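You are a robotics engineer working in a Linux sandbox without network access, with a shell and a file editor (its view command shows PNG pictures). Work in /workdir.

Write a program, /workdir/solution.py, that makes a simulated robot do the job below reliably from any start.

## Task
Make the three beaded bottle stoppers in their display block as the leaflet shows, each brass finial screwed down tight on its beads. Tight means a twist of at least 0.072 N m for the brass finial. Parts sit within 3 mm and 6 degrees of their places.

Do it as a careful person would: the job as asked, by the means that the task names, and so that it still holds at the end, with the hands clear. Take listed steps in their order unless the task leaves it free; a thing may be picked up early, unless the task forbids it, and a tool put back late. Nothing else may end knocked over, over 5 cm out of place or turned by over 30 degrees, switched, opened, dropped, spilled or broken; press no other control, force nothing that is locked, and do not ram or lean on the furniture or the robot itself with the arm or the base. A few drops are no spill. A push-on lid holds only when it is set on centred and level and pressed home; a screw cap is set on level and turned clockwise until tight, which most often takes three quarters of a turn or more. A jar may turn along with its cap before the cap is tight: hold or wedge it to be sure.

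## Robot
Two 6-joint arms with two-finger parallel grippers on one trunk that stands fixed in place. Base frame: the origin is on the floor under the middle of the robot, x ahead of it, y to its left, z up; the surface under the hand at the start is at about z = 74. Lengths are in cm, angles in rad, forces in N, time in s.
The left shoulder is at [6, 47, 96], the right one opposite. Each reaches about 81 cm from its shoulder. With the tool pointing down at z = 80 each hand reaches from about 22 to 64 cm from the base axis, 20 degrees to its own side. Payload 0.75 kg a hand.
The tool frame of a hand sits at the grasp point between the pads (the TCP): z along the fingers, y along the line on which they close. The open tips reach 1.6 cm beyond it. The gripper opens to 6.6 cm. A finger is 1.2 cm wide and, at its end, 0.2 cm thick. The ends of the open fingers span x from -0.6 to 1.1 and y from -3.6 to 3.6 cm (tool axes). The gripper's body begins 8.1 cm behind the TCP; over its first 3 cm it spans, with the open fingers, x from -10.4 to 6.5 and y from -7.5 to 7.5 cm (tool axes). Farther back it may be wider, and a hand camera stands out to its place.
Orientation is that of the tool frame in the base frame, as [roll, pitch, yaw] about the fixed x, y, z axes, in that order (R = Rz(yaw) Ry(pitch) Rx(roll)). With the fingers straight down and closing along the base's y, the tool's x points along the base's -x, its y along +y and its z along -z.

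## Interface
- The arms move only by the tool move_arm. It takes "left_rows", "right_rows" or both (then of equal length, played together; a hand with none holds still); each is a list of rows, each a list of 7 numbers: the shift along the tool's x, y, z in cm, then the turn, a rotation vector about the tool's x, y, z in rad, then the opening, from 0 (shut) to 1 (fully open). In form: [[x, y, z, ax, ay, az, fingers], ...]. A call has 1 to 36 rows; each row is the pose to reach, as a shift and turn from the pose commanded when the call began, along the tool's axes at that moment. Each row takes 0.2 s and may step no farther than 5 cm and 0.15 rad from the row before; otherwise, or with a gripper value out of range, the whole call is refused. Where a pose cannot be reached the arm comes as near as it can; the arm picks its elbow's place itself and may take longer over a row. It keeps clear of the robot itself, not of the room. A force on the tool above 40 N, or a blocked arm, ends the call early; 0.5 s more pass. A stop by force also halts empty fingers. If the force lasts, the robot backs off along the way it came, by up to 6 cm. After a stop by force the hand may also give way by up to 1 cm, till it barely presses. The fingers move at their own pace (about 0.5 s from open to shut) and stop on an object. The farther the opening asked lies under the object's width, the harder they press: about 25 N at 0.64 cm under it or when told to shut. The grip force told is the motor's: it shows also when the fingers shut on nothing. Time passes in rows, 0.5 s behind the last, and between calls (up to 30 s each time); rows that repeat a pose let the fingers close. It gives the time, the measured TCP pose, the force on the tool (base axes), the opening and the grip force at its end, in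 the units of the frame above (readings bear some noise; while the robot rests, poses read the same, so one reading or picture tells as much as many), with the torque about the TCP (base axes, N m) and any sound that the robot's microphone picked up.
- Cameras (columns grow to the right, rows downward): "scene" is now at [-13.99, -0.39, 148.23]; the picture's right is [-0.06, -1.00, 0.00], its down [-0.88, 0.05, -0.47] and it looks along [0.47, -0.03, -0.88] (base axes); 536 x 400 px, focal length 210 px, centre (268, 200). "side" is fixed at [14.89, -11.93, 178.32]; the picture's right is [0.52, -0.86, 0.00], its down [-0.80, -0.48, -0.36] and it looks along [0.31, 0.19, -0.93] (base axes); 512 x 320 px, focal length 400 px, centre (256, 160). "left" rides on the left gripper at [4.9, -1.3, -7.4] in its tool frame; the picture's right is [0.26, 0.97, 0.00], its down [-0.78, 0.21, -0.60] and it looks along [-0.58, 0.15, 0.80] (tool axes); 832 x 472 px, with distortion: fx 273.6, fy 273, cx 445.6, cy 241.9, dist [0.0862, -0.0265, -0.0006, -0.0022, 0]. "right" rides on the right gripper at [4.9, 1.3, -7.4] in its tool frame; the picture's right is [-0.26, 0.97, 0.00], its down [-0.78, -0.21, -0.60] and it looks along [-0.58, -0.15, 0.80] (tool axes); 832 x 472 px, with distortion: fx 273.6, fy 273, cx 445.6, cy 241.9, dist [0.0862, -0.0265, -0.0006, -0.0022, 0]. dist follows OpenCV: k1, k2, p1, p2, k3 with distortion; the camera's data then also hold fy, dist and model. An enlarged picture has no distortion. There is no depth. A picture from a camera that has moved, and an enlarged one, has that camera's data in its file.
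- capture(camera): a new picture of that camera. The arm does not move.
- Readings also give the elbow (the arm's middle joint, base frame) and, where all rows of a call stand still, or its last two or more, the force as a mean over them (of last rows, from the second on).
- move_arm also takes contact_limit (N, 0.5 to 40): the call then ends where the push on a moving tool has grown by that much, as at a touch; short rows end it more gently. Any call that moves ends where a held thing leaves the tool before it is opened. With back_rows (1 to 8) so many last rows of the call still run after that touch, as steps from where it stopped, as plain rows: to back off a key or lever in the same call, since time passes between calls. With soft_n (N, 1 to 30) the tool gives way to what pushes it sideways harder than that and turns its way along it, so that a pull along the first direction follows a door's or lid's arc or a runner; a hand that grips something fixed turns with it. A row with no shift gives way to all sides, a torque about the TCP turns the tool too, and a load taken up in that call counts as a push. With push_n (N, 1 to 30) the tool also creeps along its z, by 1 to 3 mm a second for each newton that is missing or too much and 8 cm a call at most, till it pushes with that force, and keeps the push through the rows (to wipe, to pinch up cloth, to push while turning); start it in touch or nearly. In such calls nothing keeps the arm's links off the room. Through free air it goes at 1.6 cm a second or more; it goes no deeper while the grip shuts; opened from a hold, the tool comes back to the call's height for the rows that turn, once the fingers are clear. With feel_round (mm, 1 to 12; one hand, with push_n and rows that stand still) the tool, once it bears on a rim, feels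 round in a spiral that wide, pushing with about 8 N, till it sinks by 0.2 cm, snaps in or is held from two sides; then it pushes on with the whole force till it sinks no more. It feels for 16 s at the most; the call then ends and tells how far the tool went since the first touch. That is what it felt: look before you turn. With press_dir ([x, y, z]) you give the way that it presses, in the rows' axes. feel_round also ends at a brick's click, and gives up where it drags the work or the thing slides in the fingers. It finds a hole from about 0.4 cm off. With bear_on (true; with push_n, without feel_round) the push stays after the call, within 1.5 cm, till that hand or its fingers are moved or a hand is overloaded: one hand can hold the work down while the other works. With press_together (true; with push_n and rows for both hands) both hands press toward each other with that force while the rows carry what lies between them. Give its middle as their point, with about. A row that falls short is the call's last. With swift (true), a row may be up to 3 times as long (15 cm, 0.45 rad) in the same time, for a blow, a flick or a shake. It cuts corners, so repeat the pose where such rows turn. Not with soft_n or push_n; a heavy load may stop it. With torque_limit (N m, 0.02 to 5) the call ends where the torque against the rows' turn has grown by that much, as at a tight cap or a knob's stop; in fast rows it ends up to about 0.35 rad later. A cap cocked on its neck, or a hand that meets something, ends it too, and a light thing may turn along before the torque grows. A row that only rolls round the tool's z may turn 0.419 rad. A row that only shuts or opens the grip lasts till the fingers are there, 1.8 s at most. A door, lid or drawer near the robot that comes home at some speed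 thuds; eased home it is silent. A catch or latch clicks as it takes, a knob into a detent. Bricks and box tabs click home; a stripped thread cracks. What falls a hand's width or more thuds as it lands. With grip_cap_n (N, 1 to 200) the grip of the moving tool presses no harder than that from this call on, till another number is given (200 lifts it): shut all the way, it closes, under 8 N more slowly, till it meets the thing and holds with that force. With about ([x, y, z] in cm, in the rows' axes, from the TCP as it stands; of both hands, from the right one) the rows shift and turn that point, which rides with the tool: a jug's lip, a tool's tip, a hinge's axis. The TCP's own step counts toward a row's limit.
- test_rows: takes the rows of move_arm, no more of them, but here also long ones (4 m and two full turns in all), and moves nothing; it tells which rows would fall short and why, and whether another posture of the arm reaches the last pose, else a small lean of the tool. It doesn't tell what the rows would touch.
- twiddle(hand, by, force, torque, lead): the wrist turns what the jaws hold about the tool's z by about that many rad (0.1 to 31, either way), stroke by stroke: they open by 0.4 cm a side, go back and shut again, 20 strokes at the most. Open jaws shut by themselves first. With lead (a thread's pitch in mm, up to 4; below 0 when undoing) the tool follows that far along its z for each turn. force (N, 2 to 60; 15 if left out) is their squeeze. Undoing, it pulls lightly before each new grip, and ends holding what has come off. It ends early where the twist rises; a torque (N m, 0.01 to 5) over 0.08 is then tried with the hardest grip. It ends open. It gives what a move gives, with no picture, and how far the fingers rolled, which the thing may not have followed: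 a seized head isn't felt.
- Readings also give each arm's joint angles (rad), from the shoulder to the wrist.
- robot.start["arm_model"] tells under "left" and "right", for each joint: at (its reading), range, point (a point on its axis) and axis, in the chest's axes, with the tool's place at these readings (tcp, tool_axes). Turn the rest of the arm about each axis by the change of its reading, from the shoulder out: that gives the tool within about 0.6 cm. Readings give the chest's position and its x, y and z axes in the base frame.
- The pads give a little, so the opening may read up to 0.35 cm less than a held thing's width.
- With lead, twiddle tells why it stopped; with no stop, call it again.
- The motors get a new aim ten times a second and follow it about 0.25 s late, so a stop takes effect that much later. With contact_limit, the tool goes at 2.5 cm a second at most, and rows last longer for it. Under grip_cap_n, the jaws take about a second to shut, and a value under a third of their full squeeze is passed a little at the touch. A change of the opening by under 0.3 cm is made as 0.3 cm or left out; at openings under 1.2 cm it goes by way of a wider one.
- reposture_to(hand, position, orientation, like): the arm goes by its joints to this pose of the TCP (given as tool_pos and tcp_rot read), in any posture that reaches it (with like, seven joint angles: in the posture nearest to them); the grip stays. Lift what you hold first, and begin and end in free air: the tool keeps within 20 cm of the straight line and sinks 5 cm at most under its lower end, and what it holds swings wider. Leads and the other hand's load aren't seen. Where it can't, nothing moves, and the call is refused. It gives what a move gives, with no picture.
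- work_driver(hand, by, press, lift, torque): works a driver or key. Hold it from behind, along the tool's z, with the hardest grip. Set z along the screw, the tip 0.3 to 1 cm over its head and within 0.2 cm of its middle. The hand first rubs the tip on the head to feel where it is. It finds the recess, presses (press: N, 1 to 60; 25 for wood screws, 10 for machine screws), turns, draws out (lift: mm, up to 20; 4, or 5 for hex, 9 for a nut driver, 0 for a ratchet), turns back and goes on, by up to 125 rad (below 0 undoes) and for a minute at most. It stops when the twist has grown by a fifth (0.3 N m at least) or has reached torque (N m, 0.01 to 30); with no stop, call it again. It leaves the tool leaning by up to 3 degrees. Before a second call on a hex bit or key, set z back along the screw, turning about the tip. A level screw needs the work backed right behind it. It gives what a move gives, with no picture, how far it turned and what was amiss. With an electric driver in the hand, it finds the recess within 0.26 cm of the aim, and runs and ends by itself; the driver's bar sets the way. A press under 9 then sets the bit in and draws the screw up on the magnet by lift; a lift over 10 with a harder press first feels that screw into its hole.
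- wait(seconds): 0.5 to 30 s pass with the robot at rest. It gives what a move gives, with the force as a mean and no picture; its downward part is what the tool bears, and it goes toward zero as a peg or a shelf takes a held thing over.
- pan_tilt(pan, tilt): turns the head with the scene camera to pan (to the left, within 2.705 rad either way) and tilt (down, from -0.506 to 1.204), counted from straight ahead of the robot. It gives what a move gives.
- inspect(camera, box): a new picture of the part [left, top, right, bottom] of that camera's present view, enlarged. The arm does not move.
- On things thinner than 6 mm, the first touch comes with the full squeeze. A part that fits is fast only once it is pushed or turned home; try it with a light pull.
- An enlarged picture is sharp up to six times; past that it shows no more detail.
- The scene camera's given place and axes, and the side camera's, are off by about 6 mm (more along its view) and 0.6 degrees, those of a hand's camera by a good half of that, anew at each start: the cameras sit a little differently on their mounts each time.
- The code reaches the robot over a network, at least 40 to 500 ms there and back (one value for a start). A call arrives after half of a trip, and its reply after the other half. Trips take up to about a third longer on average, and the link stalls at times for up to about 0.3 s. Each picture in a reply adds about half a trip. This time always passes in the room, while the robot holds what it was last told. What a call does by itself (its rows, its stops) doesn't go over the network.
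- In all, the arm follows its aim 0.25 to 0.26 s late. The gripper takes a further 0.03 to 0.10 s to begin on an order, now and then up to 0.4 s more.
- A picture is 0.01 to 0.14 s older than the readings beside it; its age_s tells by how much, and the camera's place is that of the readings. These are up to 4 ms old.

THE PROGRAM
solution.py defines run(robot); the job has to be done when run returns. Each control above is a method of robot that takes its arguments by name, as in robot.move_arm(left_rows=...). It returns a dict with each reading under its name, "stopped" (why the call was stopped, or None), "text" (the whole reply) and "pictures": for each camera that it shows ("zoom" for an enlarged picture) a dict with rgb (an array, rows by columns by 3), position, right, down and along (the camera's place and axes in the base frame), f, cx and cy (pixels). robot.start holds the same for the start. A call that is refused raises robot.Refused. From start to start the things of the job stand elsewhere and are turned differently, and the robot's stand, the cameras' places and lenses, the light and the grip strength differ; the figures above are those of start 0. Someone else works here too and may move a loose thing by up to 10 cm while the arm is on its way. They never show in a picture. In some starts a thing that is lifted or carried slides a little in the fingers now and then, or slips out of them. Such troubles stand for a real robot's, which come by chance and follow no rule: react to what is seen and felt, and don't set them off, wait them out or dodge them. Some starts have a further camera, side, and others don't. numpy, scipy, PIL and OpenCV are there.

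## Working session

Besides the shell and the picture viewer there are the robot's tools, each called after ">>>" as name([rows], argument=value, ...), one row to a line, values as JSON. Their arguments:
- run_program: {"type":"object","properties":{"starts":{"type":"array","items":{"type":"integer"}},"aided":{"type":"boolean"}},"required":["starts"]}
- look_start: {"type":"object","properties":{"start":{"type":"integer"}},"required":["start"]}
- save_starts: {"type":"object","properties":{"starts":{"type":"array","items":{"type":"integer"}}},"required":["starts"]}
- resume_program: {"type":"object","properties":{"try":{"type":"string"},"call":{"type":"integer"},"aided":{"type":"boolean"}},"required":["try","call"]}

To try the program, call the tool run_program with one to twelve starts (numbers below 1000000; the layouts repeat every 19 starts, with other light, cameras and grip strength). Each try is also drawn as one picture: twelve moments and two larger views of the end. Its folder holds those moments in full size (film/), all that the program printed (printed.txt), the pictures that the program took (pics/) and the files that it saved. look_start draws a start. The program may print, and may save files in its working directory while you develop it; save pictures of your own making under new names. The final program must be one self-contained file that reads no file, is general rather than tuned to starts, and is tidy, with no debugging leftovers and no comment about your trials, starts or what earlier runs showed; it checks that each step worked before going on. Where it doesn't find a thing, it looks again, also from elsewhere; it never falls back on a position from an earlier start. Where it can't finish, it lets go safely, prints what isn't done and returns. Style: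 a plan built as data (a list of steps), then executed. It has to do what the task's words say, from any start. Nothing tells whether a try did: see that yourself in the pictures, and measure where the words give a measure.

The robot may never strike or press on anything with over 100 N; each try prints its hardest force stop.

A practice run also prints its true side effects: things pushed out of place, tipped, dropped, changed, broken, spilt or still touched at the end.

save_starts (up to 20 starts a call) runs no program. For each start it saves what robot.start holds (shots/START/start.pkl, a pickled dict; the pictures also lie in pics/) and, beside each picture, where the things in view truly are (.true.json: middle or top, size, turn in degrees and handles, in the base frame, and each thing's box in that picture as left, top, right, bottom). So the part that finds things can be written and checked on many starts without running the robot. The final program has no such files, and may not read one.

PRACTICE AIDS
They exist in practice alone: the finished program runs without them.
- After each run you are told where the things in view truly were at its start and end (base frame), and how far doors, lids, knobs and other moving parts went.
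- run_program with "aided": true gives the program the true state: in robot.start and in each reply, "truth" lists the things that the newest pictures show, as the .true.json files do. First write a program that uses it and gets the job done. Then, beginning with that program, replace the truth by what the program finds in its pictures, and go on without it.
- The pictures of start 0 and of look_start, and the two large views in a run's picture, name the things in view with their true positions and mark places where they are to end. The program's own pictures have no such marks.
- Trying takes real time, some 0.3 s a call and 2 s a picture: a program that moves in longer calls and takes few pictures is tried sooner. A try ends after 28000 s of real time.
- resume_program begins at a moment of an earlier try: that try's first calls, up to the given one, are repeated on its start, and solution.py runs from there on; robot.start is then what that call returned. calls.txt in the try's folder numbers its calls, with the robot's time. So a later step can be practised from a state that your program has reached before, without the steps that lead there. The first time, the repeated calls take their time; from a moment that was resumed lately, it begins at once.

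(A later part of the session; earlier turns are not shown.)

```bash
cd /workdir/src; cat b_calib.py c_shapes.py
```

```text
# --------------------------------------------------------------- calibration

def features_of(view):
    """Flat points and unit descriptors of a picture's features."""
    grey = cv2.cvtColor(view.rgb, cv2.COLOR_RGB2GRAY)
    grey = cv2.convertScaleAbs(grey, alpha=min(2.5, 220 / max(np.percentile(grey, 97), 1)))
    sift = cv2.SIFT_create(1200, contrastThreshold=0.02, enable_precise_upscale=True)
    keys, marks = sift.detectAndCompute(grey, None)
    if len(keys) < 10:
        return None
    return view.flat([key.pt for key in keys]), unit(np.sqrt(marks)).astype(np.float32)


def feature_tracks(views):
    """Image features that turn up in three or more views: lists of (view index, flat point)."""
    features, parent = [features_of(view) for view in views], {}

    def root(node):
        while parent.setdefault(node, node) != node:
            node = parent[node]
        return node

    for i, j in itertools.combinations([k for k, found in enumerate(features) if found], 2):
        (flat_i, marks_i), (flat_j, marks_j) = features[i], features[j]
        likeness = marks_i @ marks_j.T
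        rows, best = np.arange(len(flat_i)), likeness.argmax(1)
        first = likeness[rows, best]
        likeness[rows, best] = 0
        clear = 1 - first < 0.52 * (1 - likeness.max(1))
        if views[i].camera == views[j].camera:
            clear &= norm(flat_i - flat_j[best]) > 0.015
        pairs = np.c_[rows, best][clear]
        if len(pairs) < 14:
            continue
        _, fits = cv2.findEssentialMat(flat_i[pairs[:, 0]], flat_j[pairs[:, 1]], np.eye(3),
                                       cv2.RANSAC, 0.99, 0.003, 100)
        if fits is not None and fits.sum() >= 12:
            for a, b in pairs[fits.ravel() > 0]:
                parent[root((i, a))] = root((j, b))
    groups = {}
    for node in list(parent):
        groups.setdefault(root(node), []).append(node)
    return [[(i, features[i][0][k]) for i, k in group] for group in groups.values()
            if len(group) >= 3 and len({i for i, _ in group}) == len(group)]


def calibrate(views, kinematics):
    """Bundle adjustment of the arms' error terms. Gives the features' places and the views' support."""
    points, seen = [], []
    for track in feature_tracks(views):
        origins = np.array([views[i].pose.p for i, _ in track])
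        rays = unit([views[i].pose.R @ np.r_[flat, 1] for i, flat in track])
        point = meet(origins, rays)
        ranges = np.sum((point - origins) * rays, axis=1)
        if 10 < ranges.min() and ranges.max() < 150 and np.sum(unit(point - origins) * rays, axis=1).min() > 0.98:
            seen += [(i, len(points), *flat) for i, flat in track]
            points.append(point)
    if len(points) < 30:
        return np.zeros((0, 3)), np.zeros(len(views))
    points, seen = np.array(points), np.array(seen)
    cam, idx, flat = seen[:, 0].astype(int), seen[:, 1].astype(int), seen[:, 2:]
    count, terms = len(views), len(Kinematics.ERROR_SPREAD)
    first = {hand: k * terms for k, hand in enumerate(HANDS)}
    play = [np.r_[[0.06 * DEG] * 3, [0.04] * 3] if v.joints is not None else np.r_[[0.6 * DEG] * 3, [0.8] * 3]
            for v in views]
    spread = np.concatenate([Kinematics.ERROR_SPREAD] * 2 + play)
    state = np.r_[kinematics["left"].errors, kinematics["right"].errors, np.zeros(6 * count)]
    pixel = 0.3 / views[0].focal[0]
    for tolerance in [60, 30, 15, 10, 6, 4, 3, 2, 2, 2, 2, 2]:
        chain = np.zeros((6 * count, len(state)))
        chain[:, 2 * terms:] = np.eye(6 * count)
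        for i, view in enumerate(views):
            pose = view.told
            if view.joints is not None:
                arm, at = kinematics[view.camera], first[view.camera]
                errors = state[at:at + terms]
                pose = arm.true_camera(view.joints, view.told, errors)
                chain[6 * i:6 * i + 6, at:at + terms] = np.transpose(
                    [pose.gap_to(arm.true_camera(view.joints, view.told, errors + nudge)) / 1e-3
                     for nudge in 1e-3 * np.eye(terms)])
            view.pose = pose.nudged(state[2 * terms + 6 * i:][:6])
        axes = np.array([v.pose.R for v in views])[cam]
        offset = points[idx] - np.array([v.pose.p for v in views])[cam]
        local = np.einsum("ni,nij->nj", offset, axes)
        depth = np.maximum(local[:, 2:], 2.0)
        miss = (local[:, :2] / depth - flat) / pixel
        weight = 1 / np.sqrt(1 + (norm(miss) / tolerance) ** 2)
        by_point = axes.transpose(0, 2, 1)[:, :2] - (local[:, :2] / depth)[:, :, None] * axes[:, None, :, 2]
        by_point *= (weight / depth[:, 0] / pixel)[:, None, None]
        by_camera = np.concatenate([np.cross(by_point, offset[:, None, :]), -by_point], axis=2)
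        pull = miss * weight[:, None]
        point_block = np.tile(0.01 * np.eye(3), (len(points), 1, 1))
        point_pull, camera_pull = np.zeros((len(points), 3)), np.zeros((count, 6))
        camera_block, cross = np.zeros((count, 6, count, 6)), np.zeros((count, 6, len(points), 3))
        np.add.at(point_block, idx, np.einsum("nki,nkj->nij", by_point, by_point))
        np.add.at(point_pull, idx, np.einsum("nki,nk->ni", by_point, pull))
        np.add.at(camera_pull, cam, np.einsum("nki,nk->ni", by_camera, pull))
        for i in range(count):
            camera_block[i, :, i] = np.einsum("nki,nkj->ij", by_camera[cam == i], by_camera[cam == i])
        cross[cam, :, idx] = np.einsum("nki,nkj->nij", by_camera, by_point)
        point_inverse = np.linalg.inv(point_block)
        eased = np.einsum("cipj,pjk->cipk", cross, point_inverse).reshape(6 * count, -1)
        cross = cross.reshape(6 * count, -1)
        normal = chain.T @ (camera_block.reshape(6 * count, -1) - eased @ cross.T) @ chain + np.diag(spread ** -2)
        step = -np.linalg.solve(normal, chain.T @ (camera_pull.ravel() - eased @ point_pull.ravel())
                                + state / spread ** 2)
        points -= np.einsum("pij,pj->pi", point_inverse, point_pull + (cross.T @ chain @ step).reshape(-1, 3))
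        state += step
    for hand in HANDS:
        kinematics[hand].errors = state[first[hand]:first[hand] + terms].copy()
    good = norm(miss) < 3
    sure = np.bincount(idx, good, len(points)) >= 3
    DEBUG.update(state=state, cov=np.linalg.inv(normal), miss=miss, terms=terms)  #DEV
    return points[sure], np.bincount(cam, good, count)
DEBUG = {}  #DEV


# -------------------------------------------------------------------- shapes

def lathe(profile, sides=32):
    """Corners of a body turned about z from a list of (radius, height)."""
    return np.array([radius * level(turn) + height * UP
                     for radius, height in profile for turn in np.arange(sides) * 2 * np.pi / sides])


def arc(radius, middle, first, last, steps):
    """Profile of a ball between two latitudes."""
    return [(radius * np.cos(a), middle + radius * np.sin(a)) for a in np.linspace(first, last, steps)]


def corners_of(*spans):
    return np.array(list(itertools.product(*spans)), float)


def circle(radius, centre, facing=None):
    """Edge samples of a circle on a face, or round a wall when no facing is given."""
    return np.array([[centre + radius * out, np.cross(UP, out) * radius * np.pi / 16] + 2 * [
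        out if facing is None else facing] for out in lathe([(1, 0)])])


class Body:
    """A convex body: the planes of its faces, and edge samples as (point, run, normal, other normal)."""

    def __init__(self, corners, pitch=0.16):
        hull, edges = ConvexHull(corners), []
        for face, neighbours in enumerate(hull.neighbors):
            for k, other in enumerate(neighbours):
                normals = hull.equations[[face, other], :3]
                if other > face and normals[0] @ normals[1] < 0.9999:
                    start, end = corners[np.delete(hull.simplices[face], k)]
                    count = int(np.ceil(norm(end - start) / pitch))
                    run = (end - start) / count
                    edges += [[start + run * (n + 0.5), run, *normals] for n in range(count)]
        self.corners, self.edges = corners, np.array(edges)
        self.planes = np.unique(hull.equations.round(4), axis=0)
        self.middle, self.half = (corners.max(0) + corners.min(0)) / 2, np.ptp(corners, axis=0) / 2
        self.radius = norm(corners - self.middle).max()
        self.rounding = 0 if len(corners) == 8 else self.half[:2].max()

    def hides(self, eye, points, swell):
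        """Which of the points lie behind the body, once that is grown by the swell."""
        rays = points - eye
        near = norm(np.cross(unit(rays), self.middle - eye)) < self.radius + swell
        rates = rays[near] @ self.planes[:, :3].T
        times = (swell - self.planes @ np.r_[eye, 1]) / np.where(rates == 0, 1e-9, rates)
        near[near] = np.where(rates < 0, times, 0).max(1, initial=0) < np.where(rates < 0, 1, times).min(1, initial=1)
        return near


class Shape:
    """A thing made of convex bodies, with the lines that show on it."""

    def __init__(self, name, bodies, lines=(), padding=0.2, attitudes=(), width=0.0, hold=0.0, depth=0.95,
                 reversible=True):
        self.name, self.bodies, self.padding, self.attitudes = name, bodies, padding, attitudes
        self.width, self.hold, self.depth, self.reversible = width, hold, depth, reversible
        self.edges = np.concatenate([body.edges for body in bodies] + list(lines))
        fold = np.sum(self.edges[:, 2] * self.edges[:, 3], axis=1)
        self.sharp = (fold < np.cos(32 * DEG)) | (fold > 0.99999)
        self.corners = np.concatenate([body.corners for body in bodies])
        self.bottom, self.top = self.corners[:, 2].min(), self.corners[:, 2].max()
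        self.radius = norm(self.corners).max()
        self.balls = np.array([(0, 0, body.middle[2] + z * max(body.half[2] - body.half[0], 0), body.half[0])
                               for body in bodies for z in (-1, 0, 1)])

    def standing(self, place, axes, ground):
        """The pose in which it rests on the ground with those axes."""
        return Pose(np.r_[place[:2], ground - (self.corners @ axes[2]).min()], axes)


def bore(radius):
    return [circle(radius, 0.9 * end * UP, end * UP) for end in (-1, 1)]


def rounded_box(half, radius):
    corner = np.unique(abs(lathe(arc(radius, 0, 0, np.pi / 2, 4), 12)).round(6), axis=0)
    return np.concatenate([(corner + half - radius) * signs for signs in corners_of(*[(-1, 1)] * 3)])


def leaning(tilt, step, whole=360):
    """Axes whose z is tilted by so many degrees, toward headings a step apart."""
    return [about(2, heading * DEG) @ about(1, tilt * DEG) for heading in range(0, whole, step)]


CUBE = Shape("cube", [Body(rounded_box(np.array([0.925, 0.925, 0.895]), 0.1))], bore(0.29),
             attitudes=leaning(0, 15, 90) + leaning(90, 15, 180), width=1.85)
ROUND = Shape("round", [Body(lathe(arc(1.146, 0, -0.9, 0.9, 9)))], bore(0.345),
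              attitudes=leaning(0, 360) + leaning(55, 24) + leaning(75, 24) + leaning(90, 20, 180), width=2.3)
BARREL = Shape("barrel", [Body(lathe([(0.755, 0.9 * end), (0.865, 0.785 * end), (0.865, 0.54 * end), (0.81, 0.45 * end)]))
                          for end in (-1, 1)] + [Body(lathe([(0.81, -0.45), (0.865, -0.36), (0.865, 0.36), (0.81, 0.45)]))],
               bore(0.34), attitudes=leaning(0, 360) + leaning(90, 18, 180), width=1.73)
FINIAL = Shape("finial", [Body(lathe([(0.81, -0.85), (0.81, 0.15)] + [(r, 0.15 + 0.77 * z) for r, z in arc(0.795, 0, 0.2, 1.45, 6)]))],
               [circle(0.81, 0.15 * UP)], attitudes=leaning(0, 360) + leaning(90, 18), width=1.6, depth=1.08, reversible=False)
STEM = Shape("stem", [Body(lathe([(1.5, -1.9), (1.5, -0.7)], 6)), Body(lathe([(0.19, -0.7), (0.19, 5.33)], 16)),
                      Body(lathe([(0.55, -5.34), (0.81, -4.94), (0.88, -1.9)]))]
             + [Body(lathe([(0.94, z - 0.14), (0.94, z + 0.14)])) for z in (-3.0, -3.7, -4.4)],
             width=3.0, hold=-1.35, depth=0.7, reversible=False)
HOLES = np.outer([7, 0, -7], EY)
BLOCK = Shape("block", [Body(corners_of((-3.16, 3.16), (-10.98, 10.98), (-3.55, 0)), 0.4),
                        Body(corners_of((-3.95, 3.95), (-11.5, 11.5), (-4.2, -3.55)), 0.4)],
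              [circle(1.025, hole, UP) for hole in HOLES])
BOARD = Shape("board", [Body(corners_of((-16, 16), (-40, 40), (-1.2, 0)), 1.0)], padding=0)
TABLE = Shape("table", [Body(corners_of((-45, 45), (-150, 150), (-9, 0)), 99)], padding=0)
FINGERS = [Shape("finger", [
    Body(np.r_[corners_of((-0.3, 0.7), (0, 0.2 * side), (1.6,)), corners_of((-2.8, 2.0), (0, 2.7 * side), (-4.8,))], 9),
    Body(np.r_[corners_of((0, 2.75), (0, 2.9 * side), (-6, -4.2)), corners_of((-2, 2.3), (0, 2.9 * side), (-8,))], 9)])
    for side in (-1, 1)]


def fingers_of(tool, opening):
    return [(finger, tool @ Pose(EY * side * opening / 2)) for finger, side in zip(FINGERS, (-1, 1))]


def hidden(points, view, things, swell):
    """Which of the points any of the things hides in that view."""
    behind = np.zeros(len(points), bool)
    for shape, pose in things:
        eye, local = pose.local(view.pose.p), pose.local(points)
        for body in shape.bodies:
            behind |= body.hides(eye, local, swell)
    return behind


def outline(things, view, screens=(), count=120):
    """Evenly spread samples of the things' edges that show: points, pixels and normals in the picture."""
    edges = []
    for shape, pose in things:
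        ahead = np.einsum("nsj,nj->ns", shape.edges[:, 2:], unit(pose.local(view.pose.p) - shape.edges[:, 0]))
        rim = ahead.prod(1) < 0
        edge = shape.edges[rim | (shape.sharp & (ahead.min(1) > 0.1))]
        edges.append(np.stack([pose.place(edge[:, 0]), edge[:, 1] @ pose.R.T], 1))
    points, runs = np.concatenate(edges).transpose(1, 0, 2)
    runs = view.project(points + runs / 2) - view.project(points - runs / 2)
    lengths = np.cumsum(norm(runs) * view.shows(points, 3))
    picks = np.searchsorted(lengths, (np.arange(count) + 0.5) / count * lengths[-1])
    picks = picks[view.shows(points[picks], 3)]
    picks = picks[~hidden(points[picks], view, things, -0.02)]
    picks = picks[~hidden(points[picks], view, view.screens + list(screens), 0.08)]
    return points[picks], view.project(points[picks]), unit(runs[picks, ::-1] * [1, -1])
```

```bash
cd /workdir/src; cat d_fit.py e_room.py f_cell.py
```

```text
# ------------------------------------------------------------- model fitting

BEARINGS = 8


def spread(turn, shift, axes=np.eye(3)):
    """How far a pose may be off: turns about and shifts along those axes, one column for each."""
    return np.kron(np.eye(2), axes) * np.r_[np.ones(3) * turn, np.ones(3) * shift]


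def moved(pivot, step):
    """The motion that turns about the pivot and shifts it."""
    return Pose(pivot).nudged(step) @ Pose(-pivot)


def flow(view, points, pivot, modes):
    """How the points' pixels move with each mode."""
    motion = np.cross(modes[:3].T[:, None], points - pivot) + modes[3:].T[:, None]
    return (view.project(points + 0.01 * motion) - view.project(points)) * 100


class Patch:
    """The edges in a part of a picture, at a scale where the given length spans about a pixel."""

    def __init__(self, view, centre, radius, grain):
        self.view, scale = view, view.scale_at(centre)
        self.zoom = min(1.5, 1 / (grain * scale))
        self.corner = np.clip(view.project(centre) - 1.5 * radius * scale, 0, view.size - 8).astype(int)
        end = np.clip(view.project(centre) + 1.5 * radius * scale, self.corner + 8, view.size).astype(int)
        image = np.sqrt(view.rgb[self.corner[1]:end[1], self.corner[0]:end[0]] + np.float32(10))
        image = cv2.resize(image, None, fx=self.zoom, fy=self.zoom,
                           interpolation=cv2.INTER_AREA if self.zoom < 1 else cv2.INTER_CUBIC)
        image = cv2.GaussianBlur(image, (0, 0), 0.6 * max(1, self.zoom))
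        self.slopes = np.concatenate([cv2.Scharr(image, -1, *way, scale=1 / 32) for way in ((1, 0), (0, 1))], axis=2)
        self.faint = 0.05 + 1.5 * np.percentile(norm(self.slopes), 25)
        self.maps = {}

    def local(self, pixels):
        return (pixels - self.corner + 0.5) * self.zoom - 0.5

    def crests(self, pixels, normals, reach):
        """Along each normal: offsets, and the strength of the edges that cross it there."""
        offsets = np.arange(-reach - 1, reach + 1.1, 0.5)
        spots = (self.local(pixels)[:, None] + offsets[:, None] * normals[:, None]).astype(np.float32)
        slopes = np.stack([cv2.remap(np.ascontiguousarray(half), spots, None, cv2.INTER_LINEAR)
                           for half in np.split(self.slopes, 2, axis=2)], -1)
        across = norm(np.einsum("nscj,nj->nsc", slopes, normals))
        along = norm(np.einsum("nscj,nj->nsc", slopes, normals[:, ::-1] * [1, -1]))
        before, here, after = across[:, :-2], across[:, 1:-1], across[:, 2:]
        crest = (here > before) & (here >= after)
        fine = np.where(crest, (after - before) / np.maximum(4 * here - 2 * before - 2 * after, 1e-6), 0)
        strength = np.maximum(here - along[:, 1:-1], 0) ** 2 * crest
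        return offsets[1:-1] + 0.5 * fine, strength / (strength + self.faint ** 2)

    def nearness(self, reach):
        """For each bearing of a normal: how near each pixel lies to a strong edge of that bearing."""
        if reach not in self.maps:
            rows, columns = np.indices(self.slopes.shape[:2], np.float32)
            maps = []
            for bearing in np.arange(BEARINGS) * np.pi / BEARINGS:
                c, s = np.float32([np.cos(bearing), np.sin(bearing)])
                across = norm(c * self.slopes[..., :3] + s * self.slopes[..., 3:])
                along = norm(s * self.slopes[..., :3] - c * self.slopes[..., 3:])
                beside = [cv2.remap(across, columns + way * c, rows + way * s, cv2.INTER_LINEAR) for way in (-1, 1)]
                strength = np.maximum(across - 1.5 * along, 0) ** 2 * (across >= np.maximum(*beside))
                strength /= strength + np.float32(2 * self.faint) ** 2
                grown = cv2.dilate(strength, cv2.getStructuringElement(cv2.MORPH_ELLIPSE, (2 * reach + 1,) * 2))
                maps.append(cv2.GaussianBlur(grown, (0, 0), 0.7 * reach))
            self.maps[reach] = np.array(maps)
        return self.maps[reach]


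@dataclass
class Fit:
    motion: Pose
    score: float


def search(things, pivot, modes, patches, screens):
    """A random search over the modes for the place where the things' outlines meet most edges."""
    random, count = np.random.default_rng(0), modes.shape[1]
    state, root = np.zeros(count), 1.2 * np.eye(count)
    for reach, tries in ((2, 1200), (2, 400), (1, 400), (1, 300)):
        motion, steps = moved(pivot, modes @ state), random.normal(size=(tries, count)) @ root
        steps[0] = 0
        scores, total = np.zeros(tries), 1
        for patch in patches:
            points, pixels, normals = outline([(shape, motion @ pose) for shape, pose in things], patch.view, screens, 60)
            flows = flow(patch.view, points, motion.place(pivot), modes) * patch.zoom
            maps = patch.nearness(reach)
            spots = np.rint(patch.local(pixels) + np.tensordot(steps, flows, 1)).astype(int)
            spots = np.clip(spots, 0, np.array(maps.shape[:0:-1]) - 1)
            bearings = np.rint(heading_of(normals.T) / np.pi * BEARINGS).astype(int) % BEARINGS
            scores += maps[bearings, spots[..., 1], spots[..., 0]].sum(1)
            total += len(points)
        best = np.argsort(0.004 * norm(state + steps) ** 2 - scores / total)[:16]
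        scatter = steps[best] - steps[best[0]]
        state, root = state + steps[best[0]], np.linalg.cholesky(scatter.T @ scatter / 24 + 1e-3 * np.eye(count)).T
    return state


def polish(things, pivot, modes, patches, screens, state, reaches):
    """Least squares on the edges next to the outlines. Gives the state and the share of outline that is met."""
    for reach in reaches:
        motion = moved(pivot, modes @ state)
        normal, pull, met, total = np.eye(len(state)), -state, 0.0, 10.0
        for patch in patches:
            points, pixels, normals = outline([(shape, motion @ pose) for shape, pose in things], patch.view, screens)
            if len(points):
                offsets, strength = patch.crests(pixels, normals, np.ceil(2 * reach))
                weights = strength * np.exp(-0.5 * (offsets / reach) ** 2)
                rows, best = np.arange(len(points)), weights.argmax(1)
                weight, miss = weights[rows, best], offsets[rows, best]
                rates = np.einsum("mnj,nj->nm", flow(patch.view, points, motion.place(pivot), modes), normals) * patch.zoom
                normal += rates.T * weight @ rates / reach ** 2
                pull += rates.T * weight @ miss / reach ** 2
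                met, total = met + weight.sum(), total + len(points)
        state = state + np.linalg.solve(normal, pull)
    return state, met / total


class Looker:
    """Fits models to the pictures of one place."""

    def __init__(self, views, centre, radius, screens=(), grains=(0.1, 0.04)):
        self.views = [view for view in views if view.pose.local(centre)[2] > 3]
        self.screens = screens
        self.coarse, self.fine = ([Patch(view, centre, radius, grain) for view in self.views] for grain in grains)

    def fit(self, things, pivot, modes, seek=True):
        modes = modes[:, norm(modes.T) > 0]
        state = np.zeros(modes.shape[1])
        if seek:
            state = search(things, pivot, modes, self.coarse, self.screens)
        state, _ = polish(things, pivot, modes, self.coarse, self.screens, state, (1.5, 1.0))
        state, score = polish(things, pivot, modes, self.fine, self.screens, state, (2.0, 1.4, 1.0, 1.0))
        return Fit(moved(pivot, modes @ state), score)


# ---------------------------------------------------------------- collisions

def finger_balls():
    """Balls (x, y, z, radius) that fill the finger on the tool's +y side."""
    balls = []
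    for z in (1.48, 1.1, 0.7, 0.2, -0.5, -1.4, -2.5, -3.8, -5.2, -6.8):
        share = min((1.6 - z) / 6.3, 1)
        radius = 0.1 + 1.35 * share
        balls += [(x, radius, z, radius)
                  for x in np.linspace(-0.3 - 2.9 * share + radius, 0.7 + 2.3 * share - radius, 4)]
    return np.array(balls)


FINGER_BALLS = finger_balls()
HAND_BALLS = np.array([(x, y, -9.0, 1.9) for x in (-1.2, 1.2) for y in np.linspace(-6.4, 6.4, 7)]
                      + [(x, y, z, 1.7) for x, z in ((5.2, -8.4), (3.4, -9.6)) for y in (-1.3, 1.3)]
                      + [(x, y, z, 2.5) for x, z in ((-4.5, -12.5), (-7.4, -12.0), (-9.7, -11.9)) for y in (-1.5, 1.5)]
                      + [(0, 0, z, 4.2) for z in (-13, -16.5, -20)])


class Obstacles:
    """Things as prisms with rounded sides, and the balls of an arm that stands by."""

    def __init__(self, things, balls):
        prisms = [(pose.place(body.middle), pose.R, body.half - [body.rounding, body.rounding, 0], body.rounding,
                   shape.padding) for shape, pose in things for body in shape.bodies]
        prisms += [(ball[:3], np.eye(3), np.zeros(3), 0, ball[3] + 1.5) for ball in balls]
        self.middles, self.axes, self.halves, self.roundings, self.paddings = map(np.array, zip(*prisms))
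        self.halves = np.maximum(self.halves, 0)

    def distances(self, points, which=slice(None)):
        over = abs((points - self.middles[which, None]) @ self.axes[which]) - self.halves[which, None]
        beside = (np.hypot(np.maximum(over[..., 0], 0), np.maximum(over[..., 1], 0))
                  + np.minimum(np.maximum(over[..., 0], over[..., 1]), 0) - self.roundings[which, None])
        return (np.hypot(np.maximum(beside, 0), np.maximum(over[..., 2], 0))
                + np.minimum(np.maximum(beside, over[..., 2]), 0) - self.paddings[which, None])

    def gaps(self, balls, enough=2.5):
        """The free room round each of these balls, up to enough."""
        anchors = balls[::12, :3]
        spans = norm(balls[:, None, :3] - anchors)
        near = self.distances(anchors).min(1) < np.max(spans.min(1) + balls[:, 3]) + enough
        return np.minimum(self.distances(balls[:, :3], near).min(0, initial=np.inf) - balls[:, 3], enough)


# ---------------------------------------------------------------------- arms

class Arm:
    """An arm and its hand, driven in true joint angles."""

    STRIDE = np.array([3.0, 0.11, 0.16])

    def __init__(self, robot, hand, readings):
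        self.robot, self.hand, self.readings = robot, hand, readings
        self.side = 1 if hand == "left" else -1
        self.kinematics = Kinematics(robot.start["arm_model"][hand], np.array(robot.start["chest position"]))
        self.lens = View(robot.start["pictures"][hand], hand)
        self.mount = self.told.inverse() @ self.lens.told
        self.aimed, self.target, self.width = self.told, self.joints, FULL_OPEN
        self.trim, self.load = np.zeros(6), None

    def reading(self, name):
        return self.readings[f"{self.hand}_{name}"]

    @property
    def told(self):
        return Pose(np.array(self.reading("tool_pos")), Rotation.from_euler("xyz", self.reading("tcp_rot")).as_matrix())

    @property
    def read_joints(self):
        """The joint readings, made finer by those of the tool."""
        rough = self.kinematics.joints_of(self.reading("joint angles"))
        fine = self.kinematics.solve(self.told, rough, -0.1)
        return rough if fine is None or norm(fine - rough) > 0.2 else fine

    @property
    def joints(self):
        return self.read_joints + self.kinematics.bend(self.read_joints)

    @property
    def pose(self):
        return self.kinematics.tool(self.joints)

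    @property
    def opening(self):
        return self.reading("opening")

    def call(self, name, **arguments):
        try:
            reply = getattr(self.robot, name)(**arguments)
        except self.robot.Refused as refusal:
            raise Trouble(f"{name} was refused: {refusal}") from None
        self.readings.update({key: value for key, value in reply.items() if key != "pictures"})
        return reply

    def balls(self, q, opening, load=None):
        """Balls that hold the arm at these joint angles, with a part (shape, pose in the hand) if given."""
        elbow, wrist, tool = self.kinematics.links(q)
        finger = FINGER_BALLS + [0, opening / 2, 0, 0]
        hand = [finger, finger * [1, -1, 1, 1], HAND_BALLS]
        if load:
            hand.append(np.c_[load[1].place(load[0].balls[:, :3]), load[0].balls[:, 3]])
        hand = np.concatenate(hand)
        links = np.r_[np.linspace(wrist, elbow, 7)[1:], np.linspace(elbow, self.kinematics.shoulder, 5)[1:]]
        return np.r_[np.c_[tool.place(hand[:, :3]), hand[:, 3]], np.c_[links, np.full(len(links), 4.5)]]

    def solve(self, pose, near=None):
        q = self.kinematics.solve(pose, self.target if near is None else near, 0.05)
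        if q is None:
            raise Trouble(f"the {self.hand} hand can't reach {pose.p.round(1)}")
        return q

    def sweep(self, start, end):
        """Joint angles along a straight line in the joints, a row apart."""
        dense = np.linspace(start, end, 25)
        tools = self.kinematics.tool(dense)
        turns = norm(np.diff(tools.R, axis=0).reshape(-1, 9)) / np.sqrt(2)
        steps = np.c_[norm(np.diff(tools.p, axis=0)), turns, abs(np.diff(dense, axis=0)).max(1)]
        rows = np.r_[0, np.cumsum((steps / self.STRIDE).max(1) + 1e-9)]
        marks = np.linspace(0, rows[-1], int(rows[-1]) + 2)[1:]
        return [start + (end - start) * share for share in np.interp(marks, rows, np.linspace(0, 1, 25))]

    def trace(self, poses):
        """Joint angles that follow these poses from the present target on."""
        path = [self.target]
        for pose in poses:
            q = self.solve(pose, path[-1])
            if abs(q - path[-1]).max() > 1.2:
                raise Trouble(f"the {self.hand} wrist would flip")
            path.append(q)
        return path[1:]

    def follow(self, path, free=True):
        """Play joint angles as rows. In free air, what is left of the way teaches the trim."""
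        last, aims = self.read_joints, []
        for q in path:
            q = self.kinematics.reading_for(q)
            aims.append(self.kinematics.tool(q + self.kinematics.lead(q, q - last) + self.trim))
            last = q
        self.play(aims + aims[-1:])
        self.target = path[-1]
        if free and abs(last - self.read_joints).max() < 0.1:
            self.trim = np.clip(self.trim + 0.35 * (last - self.read_joints), -0.04, 0.04)

    def play(self, aims):
        poses = [self.aimed]
        for pose in aims:
            gap = poses[-1].gap_to(pose)
            count = int(max(norm(gap[:3]) / 0.145, norm(gap[3:]) / 4.8)) + 1
            poses += [poses[-1].toward(pose, (n + 1) / count) for n in range(count)]
        for first in range(1, len(poses), 36):
            batch = poses[first:first + 36]
            rows = [np.r_[self.aimed.local(pose.p), spin_of(self.aimed.R.T @ pose.R), self.width / FULL_OPEN].tolist()
                    for pose in batch]
            stopped = self.call("move_arm", **{f"{self.hand}_rows": rows})["stopped"]
            self.aimed = batch[-1]
            if stopped:
                self.aimed, self.target = self.told, self.joints
                raise Trouble(f"the {self.hand} arm stopped: {stopped}")

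    def reposture(self, q):
        """Let the robot go to these joint angles by itself, which also sets its aim afresh."""
        reading = self.kinematics.reading_for(q)
        pose, like = self.kinematics.tool(reading), np.insert(reading * self.kinematics.signs, 2, 0)
        stopped = self.call("reposture_to", hand=self.hand, position=pose.p.tolist(), like=like.tolist(),
                            orientation=Rotation.from_matrix(pose.R).as_euler("xyz").tolist())["stopped"]
        self.aimed, self.target = (self.told, self.joints) if stopped else (pose, q)

    def line(self, *stations, pace=1.0, free=True):
        """Go straight through these poses, so many cm a row."""
        poses = [self.kinematics.tool(self.target)]
        for station in stations:
            gap = poses[-1].gap_to(station)
            count = int(max(norm(gap[:3]) / 0.1, norm(gap[3:]) / pace)) + 1
            poses += [poses[-1].toward(station, (n + 1) / count) for n in range(count)]
        self.follow(self.trace(poses[1:]), free)

    def settle(self, pose, tolerance, point=np.zeros(3), tries=4):
        """Go on until the readings put that point of the tool where the pose has it."""
        for _ in range(tries):
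            if norm(self.pose.place(point) - pose.place(point)) < tolerance:
                break
            self.line(pose)

    def grip(self, width):
        self.width = min(width, FULL_OPEN)
        self.play([self.aimed])

    def camera_at(self, q):
        reading = self.kinematics.reading_for(q)
        return self.kinematics.true_camera(reading, self.kinematics.tool(reading) @ self.mount)

    def look(self, points=None):
        """A picture from the hand's camera, enlarged to the given points."""
        if points is None:
            view = View(self.call("capture", camera=self.hand)["pictures"][self.hand], self.hand)
        else:
            self.lens.pose, size = self.camera_at(self.joints), self.lens.size
            pixels = self.lens.project(points)
            half = size * np.clip(np.max(np.ptp(pixels, axis=0) / size), 1 / 6, 1) / 2
            middle = np.clip((pixels.min(0) + pixels.max(0)) / 2, half, size - half)
            box = np.rint(np.r_[middle - half, middle + half]).astype(int).tolist()
            view = View(self.call("inspect", camera=self.hand, box=box)["pictures"]["zoom"], self.hand)
        view.joints, view.screens = self.read_joints, fingers_of(self.pose, self.opening)
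        view.pose = self.kinematics.true_camera(view.joints, view.told)
        return view


# ---------------------------------------------------------------- work place

TRAVEL_GAP = 2.0
PARKING = (22, 42, 103, -10, 0)
UNEXPLORED = Shape("unexplored", [Body(corners_of((0, 99), (-99, 99), (0, 83)), 999)])


@dataclass(eq=False)
class Part:
    shape: Shape
    colour: str
    pose: Pose = None
    hole: int = None

    def __str__(self):
        return f"{self.colour} {self.shape.name}"


class Cell:
    """Both arms and what is known of the table, with the ways between its things."""

    def __init__(self, robot, parts):
        readings = {key: value for key, value in robot.start.items() if key != "pictures"}
        self.arms = [Arm(robot, hand, readings) for hand in HANDS]
        self.parts, self.block, self.board = parts, None, None
        self.fixtures = [(UNEXPLORED, Pose(np.zeros(3)))]
        self.table = Pose(np.array([60, 0, TABLE_HEIGHT]))

    def other(self, arm):
        return self.arms[arm is self.arms[0]]

    def ground(self, point):
        """Height of the surface under a point."""
        on_board = np.all(abs(self.board.local(point)[:2]) < BOARD.bodies[0].half[:2])
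        return (self.board if on_board else self.table).p[2]

    def things(self, without=()):
        known = [(TABLE, self.table), (BOARD, self.board), (BLOCK, self.block)]
        known += [(part.shape, part.pose) for part in self.parts if part not in without]
        return [(shape, pose) for shape, pose in known if pose is not None] + self.fixtures

    def obstacles(self, arm, without=()):
        other = self.other(arm)
        return Obstacles(self.things(without), other.balls(other.target, FULL_OPEN)[4::2])

    def station(self, arm, x, y, z, heading, lean):
        """Joint angles for a place that is given for the left hand, in cm and degrees."""
        pose = Pose(np.array([x, arm.side * y, z], float), aim(arm.side * heading * DEG, lean * DEG))
        return arm.solve(pose, np.array([0, 0, 1.4, 0, 1.5, 0]))

    def route(self, arm, goal):
        """The shortest of some sweeps to the goal that stay clear, directly or over higher places."""
        obstacles, kinematics = self.obstacles(arm), arm.kinematics
        opening = max(arm.opening, arm.width)

        def gap(q):
            return obstacles.gaps(arm.balls(q, opening, arm.load)).min()

        def exits(q):
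            higher = [kinematics.solve(kinematics.tool(q).raised(height), q) for height in (4, 8, 14)]
            higher += [q - [0, angle, 0, 0, 0, 0] for angle in (0.12, 0.25, 0.45)]
            return [q] + [way for way in higher if way is not None and abs(way - q).max() < 1]

        def clear(i, j):
            if (i, j) not in sweeps:
                path = arm.sweep(stops[i], stops[j])
                halves = np.linspace([stops[i]] + path[:-1], path, 3)[1:].reshape(-1, 6)
                sweeps[i, j] = all(gap(q) >= min(TRAVEL_GAP, *(free - 0.1 + 0.15 * norm(kinematics.tool(q).p - place)
                                                               for place, free in ends)) for q in halves) and path
            return sweeps[i, j]

        ends, sweeps = [(kinematics.tool(q).p, gap(q)) for q in (arm.target, goal)], {}
        outs, ins = exits(arm.target), exits(goal)
        stops = outs + ins + [self.station(arm, *PARKING)]
        ways = [list(dict.fromkeys([0, i, *home, j, len(outs)])) for home in ([], [len(stops) - 1])
                for i in range(len(outs)) for j in range(len(outs), len(outs) + len(ins))]
        for way in sorted(ways, key=lambda way: sum(norm(stops[i] - stops[j]) + 0.1 for i, j in zip(way, way[1:]))):
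            if all(clear(i, j) for i, j in zip(way, way[1:])):
                return [q for i, j in zip(way, way[1:]) for q in sweeps[i, j]]
        raise Trouble(f"no clear way for the {arm.hand} arm")

    def travel(self, arm, goal):
        self.park(self.other(arm))
        self.go(arm, goal)

    def go(self, arm, goal):
        if abs(arm.target - goal).max() > 1e-3:
            arm.follow(self.route(arm, goal))
        if abs(arm.joints - goal).max() > 0.5:
            arm.reposture(goal)

    def park(self, arm):
        home = self.station(arm, *PARKING)
        if abs(arm.target - home).max() > 0.15:
            self.go(arm, home)
```

```bash
cd /workdir/src; cat mk.sh spy.py x1.py mock.py env.py dv.py t7.py
```

```text
cd /workdir/src; cat a_base.py b_calib.py c_shapes.py d_fit.py e_room.py f_cell.py $(ls g_*.py h_*.py i_*.py j_*.py 2>/dev/null) "$@" > ../solution.py


# ================= development wrapper
import pickle as _pk, copy as _cp, time as _tm, traceback as _tb
np.set_printoptions(precision=2, suppress=True, linewidth=200)
class Spy:
    def __init__(s, robot):
        s.robot, s.start, s.Refused, s.log, s.events, s.n, s.last = robot, robot.start, robot.Refused, [], [], 0, robot.start
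        s.log.append(('start', {}, s.strip(robot.start)))
    def strip(s, r):
        r = dict(r); r['pictures'] = {c: {k: v for k, v in p.items() if k != 'rgb'} for c, p in r.get('pictures', {}).items()}
        return r
    def __getattr__(s, name):
        if name.startswith('__'): raise AttributeError(name)
        def f(**k):
            r = getattr(s.robot, name)(**k); s.n += 1
            s.log.append((name, k, s.strip(r))); s.last = {**s.last, **r}
            if r.get('stopped'): print('   [call %d] stopped: %s' % (s.n, r['stopped']))
            x = [l for l in r['text'].split('\n') if any(w in l for w in ('sound', 'hear', 'thud', 'crack', 'click', 'short'))]
            if x: print('   [call %d]' % s.n, x)
            return r
        return f
    def save(s):
        _pk.dump(dict(log=s.log, events=s.events), open('spy.pkl', 'wb'))
def plain(x):
    if isinstance(x, Pose): return ('Pose', x.p, x.R)
    if isinstance(x, Shape): return ('Shape', x.name)
    if isinstance(x, View): return ('View', x.call)
    if isinstance(x, (list, tuple)): return [plain(y) for y in x]
    return x
_look = Arm.look
def look(self, points=None):
    v = _look(self, points); v.call = SPY.n
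    SPY.events.append(('view', SPY.n, self.hand, v.joints, self.kinematics.errors.copy(), self.opening, TAG[0]))
    return v
Arm.look = look
TAG = ['']
SURVEY = [(30, 36, 92, -15, -20), (32, 42, 96, -5, -25), (42, 54, 92, 20, -25), (48, 50, 94, 45, -25), (49, 48, 95, 30, 15), (44, 49, 97, -50, -25),
 (38,26,96,-75,10),(46,20,92,-60,40),(40,10,94,-50,30),(42,4,97,-45,20),(36,0,95,-20,60),(44,14,99,-30,50),(44,26,100,-15,25),(28,22,90,10,25),(34,12,102,25,5),(30,4,92,-10,15),(26,10,96,-55,-10),(32,18,98,-20,0)]
def run(robot):
    global SPY
    SPY = robot = Spy(robot)
    try:
        cell = Cell(robot, [])
        for arm in cell.arms: arm.reposture(arm.joints)
        views = []; TAG[0] = 'survey'
        for arm in cell.arms:
            for p in SURVEY:
                cell.travel(arm, cell.station(arm, *p)); views.append(arm.look())
                print(arm.hand, p, arm.readings['clock'], arm.pose.gap_to(arm.kinematics.tool(arm.target))[3:], arm.trim * 1e3)
        t = _tm.process_time()
        pts, sup = calibrate(views, {a.hand: a.kinematics for a in cell.arms}); print(len(pts), sup, _tm.process_time() - t)
        for a in cell.arms: a.target = a.joints; print(np.degrees(a.kinematics.errors[:13]), a.kinematics.errors[13:])
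        if not CLOSE: return
        T = {}
        for e in SPY.log:
            for t in e[2].get('truth', []): T[t['name'], tuple(np.round(t['centre']))] = t
        T = list(T.values()); cell.fixtures = []
        b = [t for t in T if 'block' in t['name']][0]; cell.block = Pose(np.array(b['centre']) + 2.1 * UP); cell.board = Pose(cell.block.p + [-6.5, 0, -4.2])
        cell.fixtures = [(UNEXPLORED, Pose(-5 * UP)), (Shape('l', [Body(corners_of((0, 2), (-40, 40), (0, 40)), 99)]), Pose(cell.block.p + [12, 0, -5.4], about(1, .52)))]
        for name in ('cube', 'round', 'barrel', 'finial', 'stem', 'block'):
            t = min([t for t in T if name in t['name'] and (t['tilt'] == 0 or name == 'stem')], key=lambda t: min(norm(np.array(t['centre'][:2]) - [38, s * 25]) for s in (1, -1)))
            c = np.array(t['centre']); arm = cell.arms[int(c[1] < 0)]; TAG[0] = ('close', t); n = 0
            r = {'stem': 5.5, 'block': 9}.get(name, 1.6)
            for hd, ln in [(-70, 10), (-35, 35), (0, -15), (0, 40), (35, 35), (70, 10), (-100, 20), (100, 20), (-60, 35), (60, 35)]:
                R = aim(heading_of(c - arm.kinematics.shoulder) + hd * DEG, ln * DEG)
                for back in (4.5, 6, 8):
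                    P = Pose(c - R @ [0.25, 0, back + (r > 2) * 3], R); q = arm.kinematics.solve(P, np.array([0, 0, 1.4, 0, 1.5, 0]), .15)
                    if q is not None and q[4] > .15 and arm.kinematics.spare(P) > 1 and cell.obstacles(arm).gaps(arm.balls(q, 6.6)).min() > .5:
                        cell.travel(arm, q); arm.look(c + corners_of(*[(-r, r)] * 3) * ([1, .4, .3] if name == 'stem' else 1)); n += 1
                        break
            print(name, n, arm.readings['clock'])
    finally:
        SPY.save()
CLOSE = 1
import pickle,numpy as np
from scipy.spatial.transform import Rotation
class Mock:
    """kinematic stand-in"""
    class Refused(Exception): pass
    def __init__(s,n,G):
        s.G=G; s.start=pickle.load(open(f'/workdir/shots/{n%19}/start.pkl','rb')); s.r={k:v for k,v in s.start.items() if k!='pictures'}
        s.K={h:G['Kinematics'](s.start['arm_model'][h],np.array(s.start['chest position'])) for h in ('left','right')}
        s.q={h:s.K[h].joints_of(s.r[h+'_joint angles']) for h in s.K}; s.cmd={h:s.K[h].tool(s.q[h]) for h in s.K}; s.r['clock']=0
        s.mount={h:s.cmd[h].inverse()@G['View'](s.start['pictures'][h],h).told for h in s.K}; s.calls=0; s.jaw=lambda h,w:w
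    def set(s,h,P,near=None):
        q=s.K[h].solve(P,s.q[h] if near is None else near,-.02)
        if q is None: print('MOCK unreachable',h,P.p); return
        if near is None and abs(q-s.q[h]).max()>.6: print('MOCK jump',h,q-s.q[h])
        s.q[h]=q; q=q-s.K[h].lead(q,np.zeros(6)); T=s.K[h].tool(q)
        s.r[h+'_tool_pos']=T.p.tolist(); s.r[h+'_tcp_rot']=Rotation.from_matrix(T.R).as_euler('xyz').tolist(); s.r[h+'_joint angles']=np.insert(q*s.K[h].signs,2,0).tolist()
    def reply(s,**k): s.calls+=1; s.r['clock']+=.3; return dict(s.r,stopped=None,text='',pictures={},**k)
    def reposture_to(s,hand,position,orientation,like):
        P=s.G['Pose'](np.array(position),Rotation.from_euler('xyz',orientation).as_matrix()); s.cmd[hand]=P; s.set(hand,P,s.K[hand].joints_of(like)); return s.reply()
    def move_arm(s,left_rows=None,right_rows=None):
        for h,rows in (('left',left_rows),('right',right_rows)):
            if not rows: continue
            assert len(rows)<=36; last=c=s.cmd[h]
            for r in rows:
                P=c@s.G['Pose'](np.array(r[:3]),s.G['spin'](r[3:6])); g=last.gap_to(P)
                assert np.linalg.norm(g[:3])<.15 and np.linalg.norm(g[3:])<5 and 0<=r[6]<=1
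                s.set(h,P); last=P; s.r[h+'_opening']=s.jaw(h,r[6]*6.6)
            s.cmd[h]=last; s.r['clock']+=.2*len(rows)+.5
        return s.reply()
    def capture(s,camera,key=None):
        C=s.K[camera].tool(s.K[camera].joints_of(s.r[camera+'_joint angles']))@s.mount[camera]
        p=dict(s.start['pictures'][camera],position=C.p,right=C.R[:,0],down=C.R[:,1],along=C.R[:,2])
        return dict(text='',stopped=None,pictures={key or camera:p})
    def inspect(s,camera,box):
        assert 0<=box[0]<box[2]<=832 and 0<=box[1]<box[3]<=472,box
        return s.capture(camera,'zoom')
import glob
for f in sorted(glob.glob('/workdir/src/[a-j]_*.py'))+['/workdir/src/dv.py']: exec(compile(open(f).read(),f,'exec'))
# dev helpers
import pickle,time,sys,glob,os
sys.path.insert(0,'/workdir/dev'); sys.path.insert(0,'/workdir/tools')
from sheet import sheet
from truth import truth
np.set_printoptions(precision=2,suppress=True,linewidth=200)
def tpose(t):
    h=(t['yaw']+90)*DEG
    R=about(2,h)@about(1,t['tilt']*DEG)@about(2,np.pi/2)
    return Pose(np.array(t['centre'],float),R)
def shape_of(name):
    for s in (CUBE,ROUND,BARREL,FINIAL,STEM,BLOCK,BOARD):
        if s.name in name: return s
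def draw(view,things,screens=(),img=None,col=(255,0,0),count=400,r=1):
    img=view.rgb.copy() if img is None else img
    P,U,N=outline(things,view,screens,count)
    for u in U: cv2.circle(img,(int(round(u[0]*16)),int(round(u[1]*16))),int(r*16),col,-1,cv2.LINE_AA,4)
    return img
def old_views(run,s):
    st=pickle.load(open(f'/workdir/shots/{s}/start.pkl','rb'))
    K={h:Kinematics(st['arm_model'][h],np.array(st['chest position'])) for h in HANDS}
    old=pickle.load(open(f'/workdir/dev/cal{s}.pkl','rb'))
    for h in HANDS: K[h].errors=old[h]*np.r_[K[h].signs,np.ones(10)]
    V=[]
    for l in pickle.load(open(f'/workdir/runs/{run}/log.pkl','rb')):
        h=l['cam']
        if h not in HANDS: V.append(None); continue
        v=View(l['pic'],h); r=l['read']; v.tag=l.get('tag'); v.read=r
        T=Pose(np.array(r[h+'_tool_pos']),Rotation.from_euler('xyz',r[h+'_tcp_rot']).as_matrix())
        v.joints=K[h].solve(T,K[h].joints_of(r[h+'_joint angles']),-.1)
        v.pose=K[h].true_camera(v.joints,v.told); v.tool=K[h].tool(v.joints+K[h].bend(v.joints))
        v.screens=fingers_of(v.tool,r[h+'_opening']); V.append(v)
    return V,K
_truth=truth
def truth(s):
    T=_truth(s%19)
    if not any('block' in t['name'] for t in T):
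        st=[t for t in T if 'stem' in t['name']]
        T.append(dict(name='display block',centre=[st[0]['centre'][0]-.1,max(t['centre'][1] for t in st)+19,77.3],yaw=-90,tilt=0))
    return T
from PIL import Image
class Run:
    def __init__(s,name):
        s.dir=f'/workdir/runs/{name}'; d=pickle.load(open(s.dir+'/spy.pkl','rb')); s.log,s.events=d['log'],d['events']; s.start=s.log[0][2]
        s.K={h:Kinematics(s.start['arm_model'][h],np.array(s.start['chest position'])) for h in HANDS}
        s.ve={e[1]:e for e in s.events if e[0]=='view'}; s.off=d.get('offset',0)
        for e in s.ve.values(): s.K[e[2]].errors=e[4]
        s.seed=int(name.split('start')[1].split('_')[0])
        F=sorted([f for f in glob.glob(s.dir+'/pics/*.png') if not os.path.basename(f).startswith('000_')],key=lambda f:int(os.path.basename(f).split('_')[0]))
        N=[n for n,e in enumerate(s.log) if n and e[2]['pictures']]; s.files=dict(zip(N[::-1],F[::-1]))
        if len(N)!=len(F): print('pictures',len(N),len(F))
    def view(s,n,final=True):
        _,_,h,q,err,op,tag=s.ve[n]; (key,p),=s.log[n][2]['pictures'].items()
        f=s.files[n]
        v=View(dict(p,rgb=np.array(Image.open(f).convert('RGB'))),h); v.joints,v.call,v.tag,v.opening=q,n,tag,op
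        s.place(v,None if final else err); v.truth=s.log[n][2].get('truth'); return v
    def place(s,v,err=None):
        K=s.K[v.camera]; v.pose=K.true_camera(v.joints,v.told,err); v.tool=K.tool(v.joints+K.bend(v.joints,err)); v.screens=fingers_of(v.tool,v.opening)
    def views(s,f): return [s.view(n) for n,e in s.ve.items() if f(e[6])]
def rest_pose(t):
    P=tpose(t); S=shape_of(t['name'])
    if S is STEM: P=Pose(P.p,P.R@about(2,np.pi/6))
    if S is BLOCK: P=Pose(P.p+2.1*UP)
    if S is BOARD: P=Pose(P.p+.1*UP)
    return S,P
exec(open('/workdir/src/env.py').read())
CELL=.25
def plan_views(views,height):
    grid=np.stack([*np.meshgrid(np.arange(18,72,CELL),np.arange(-70,72,CELL),indexing='ij')],-1); grid=np.dstack([grid,np.full(grid.shape[:2],height)])
    rough=grid[::4,::4].reshape(-1,3); S=0;W=1e-3;M=0
    for v in views:
        d=v.pose.p-rough; r=norm(d)
        w=(v.shows(rough,4)&~hidden(rough,v,v.screens,.25))*np.clip((55-r)/30,0,1)*np.clip((d[:,2]/r-.35)/.4,0,1)
        w=cv2.erode(w.reshape(grid[::4,::4].shape[:2]).astype(np.float32),np.ones((3,3)))
        w=cv2.resize(w,grid.shape[1::-1])[...,None]
        im=cv2.remap(cv2.GaussianBlur(v.rgb,(0,0),.8),v.project(grid).astype(np.float32),None,cv2.INTER_LINEAR)
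        c=np.log(im+15.)-np.log(cv2.medianBlur(im,25)+15.)
        S=S+w*c; W=W+w; M=M+w*im
    return S/(W+.3),M/W
ims=[]
for n in ('022_start19','022_start28','022_start31','022_start26'):
    r=Run(n); V=r.views(lambda t:t=='survey'); t=time.time(); C,M=plan_views(V,75.7); print(time.time()-t)
    ims+=[M[::-1,::-1].astype(np.uint8),np.clip(128+C[::-1,::-1]*150,0,255).astype(np.uint8)]
sheet(ims,w=900)
```

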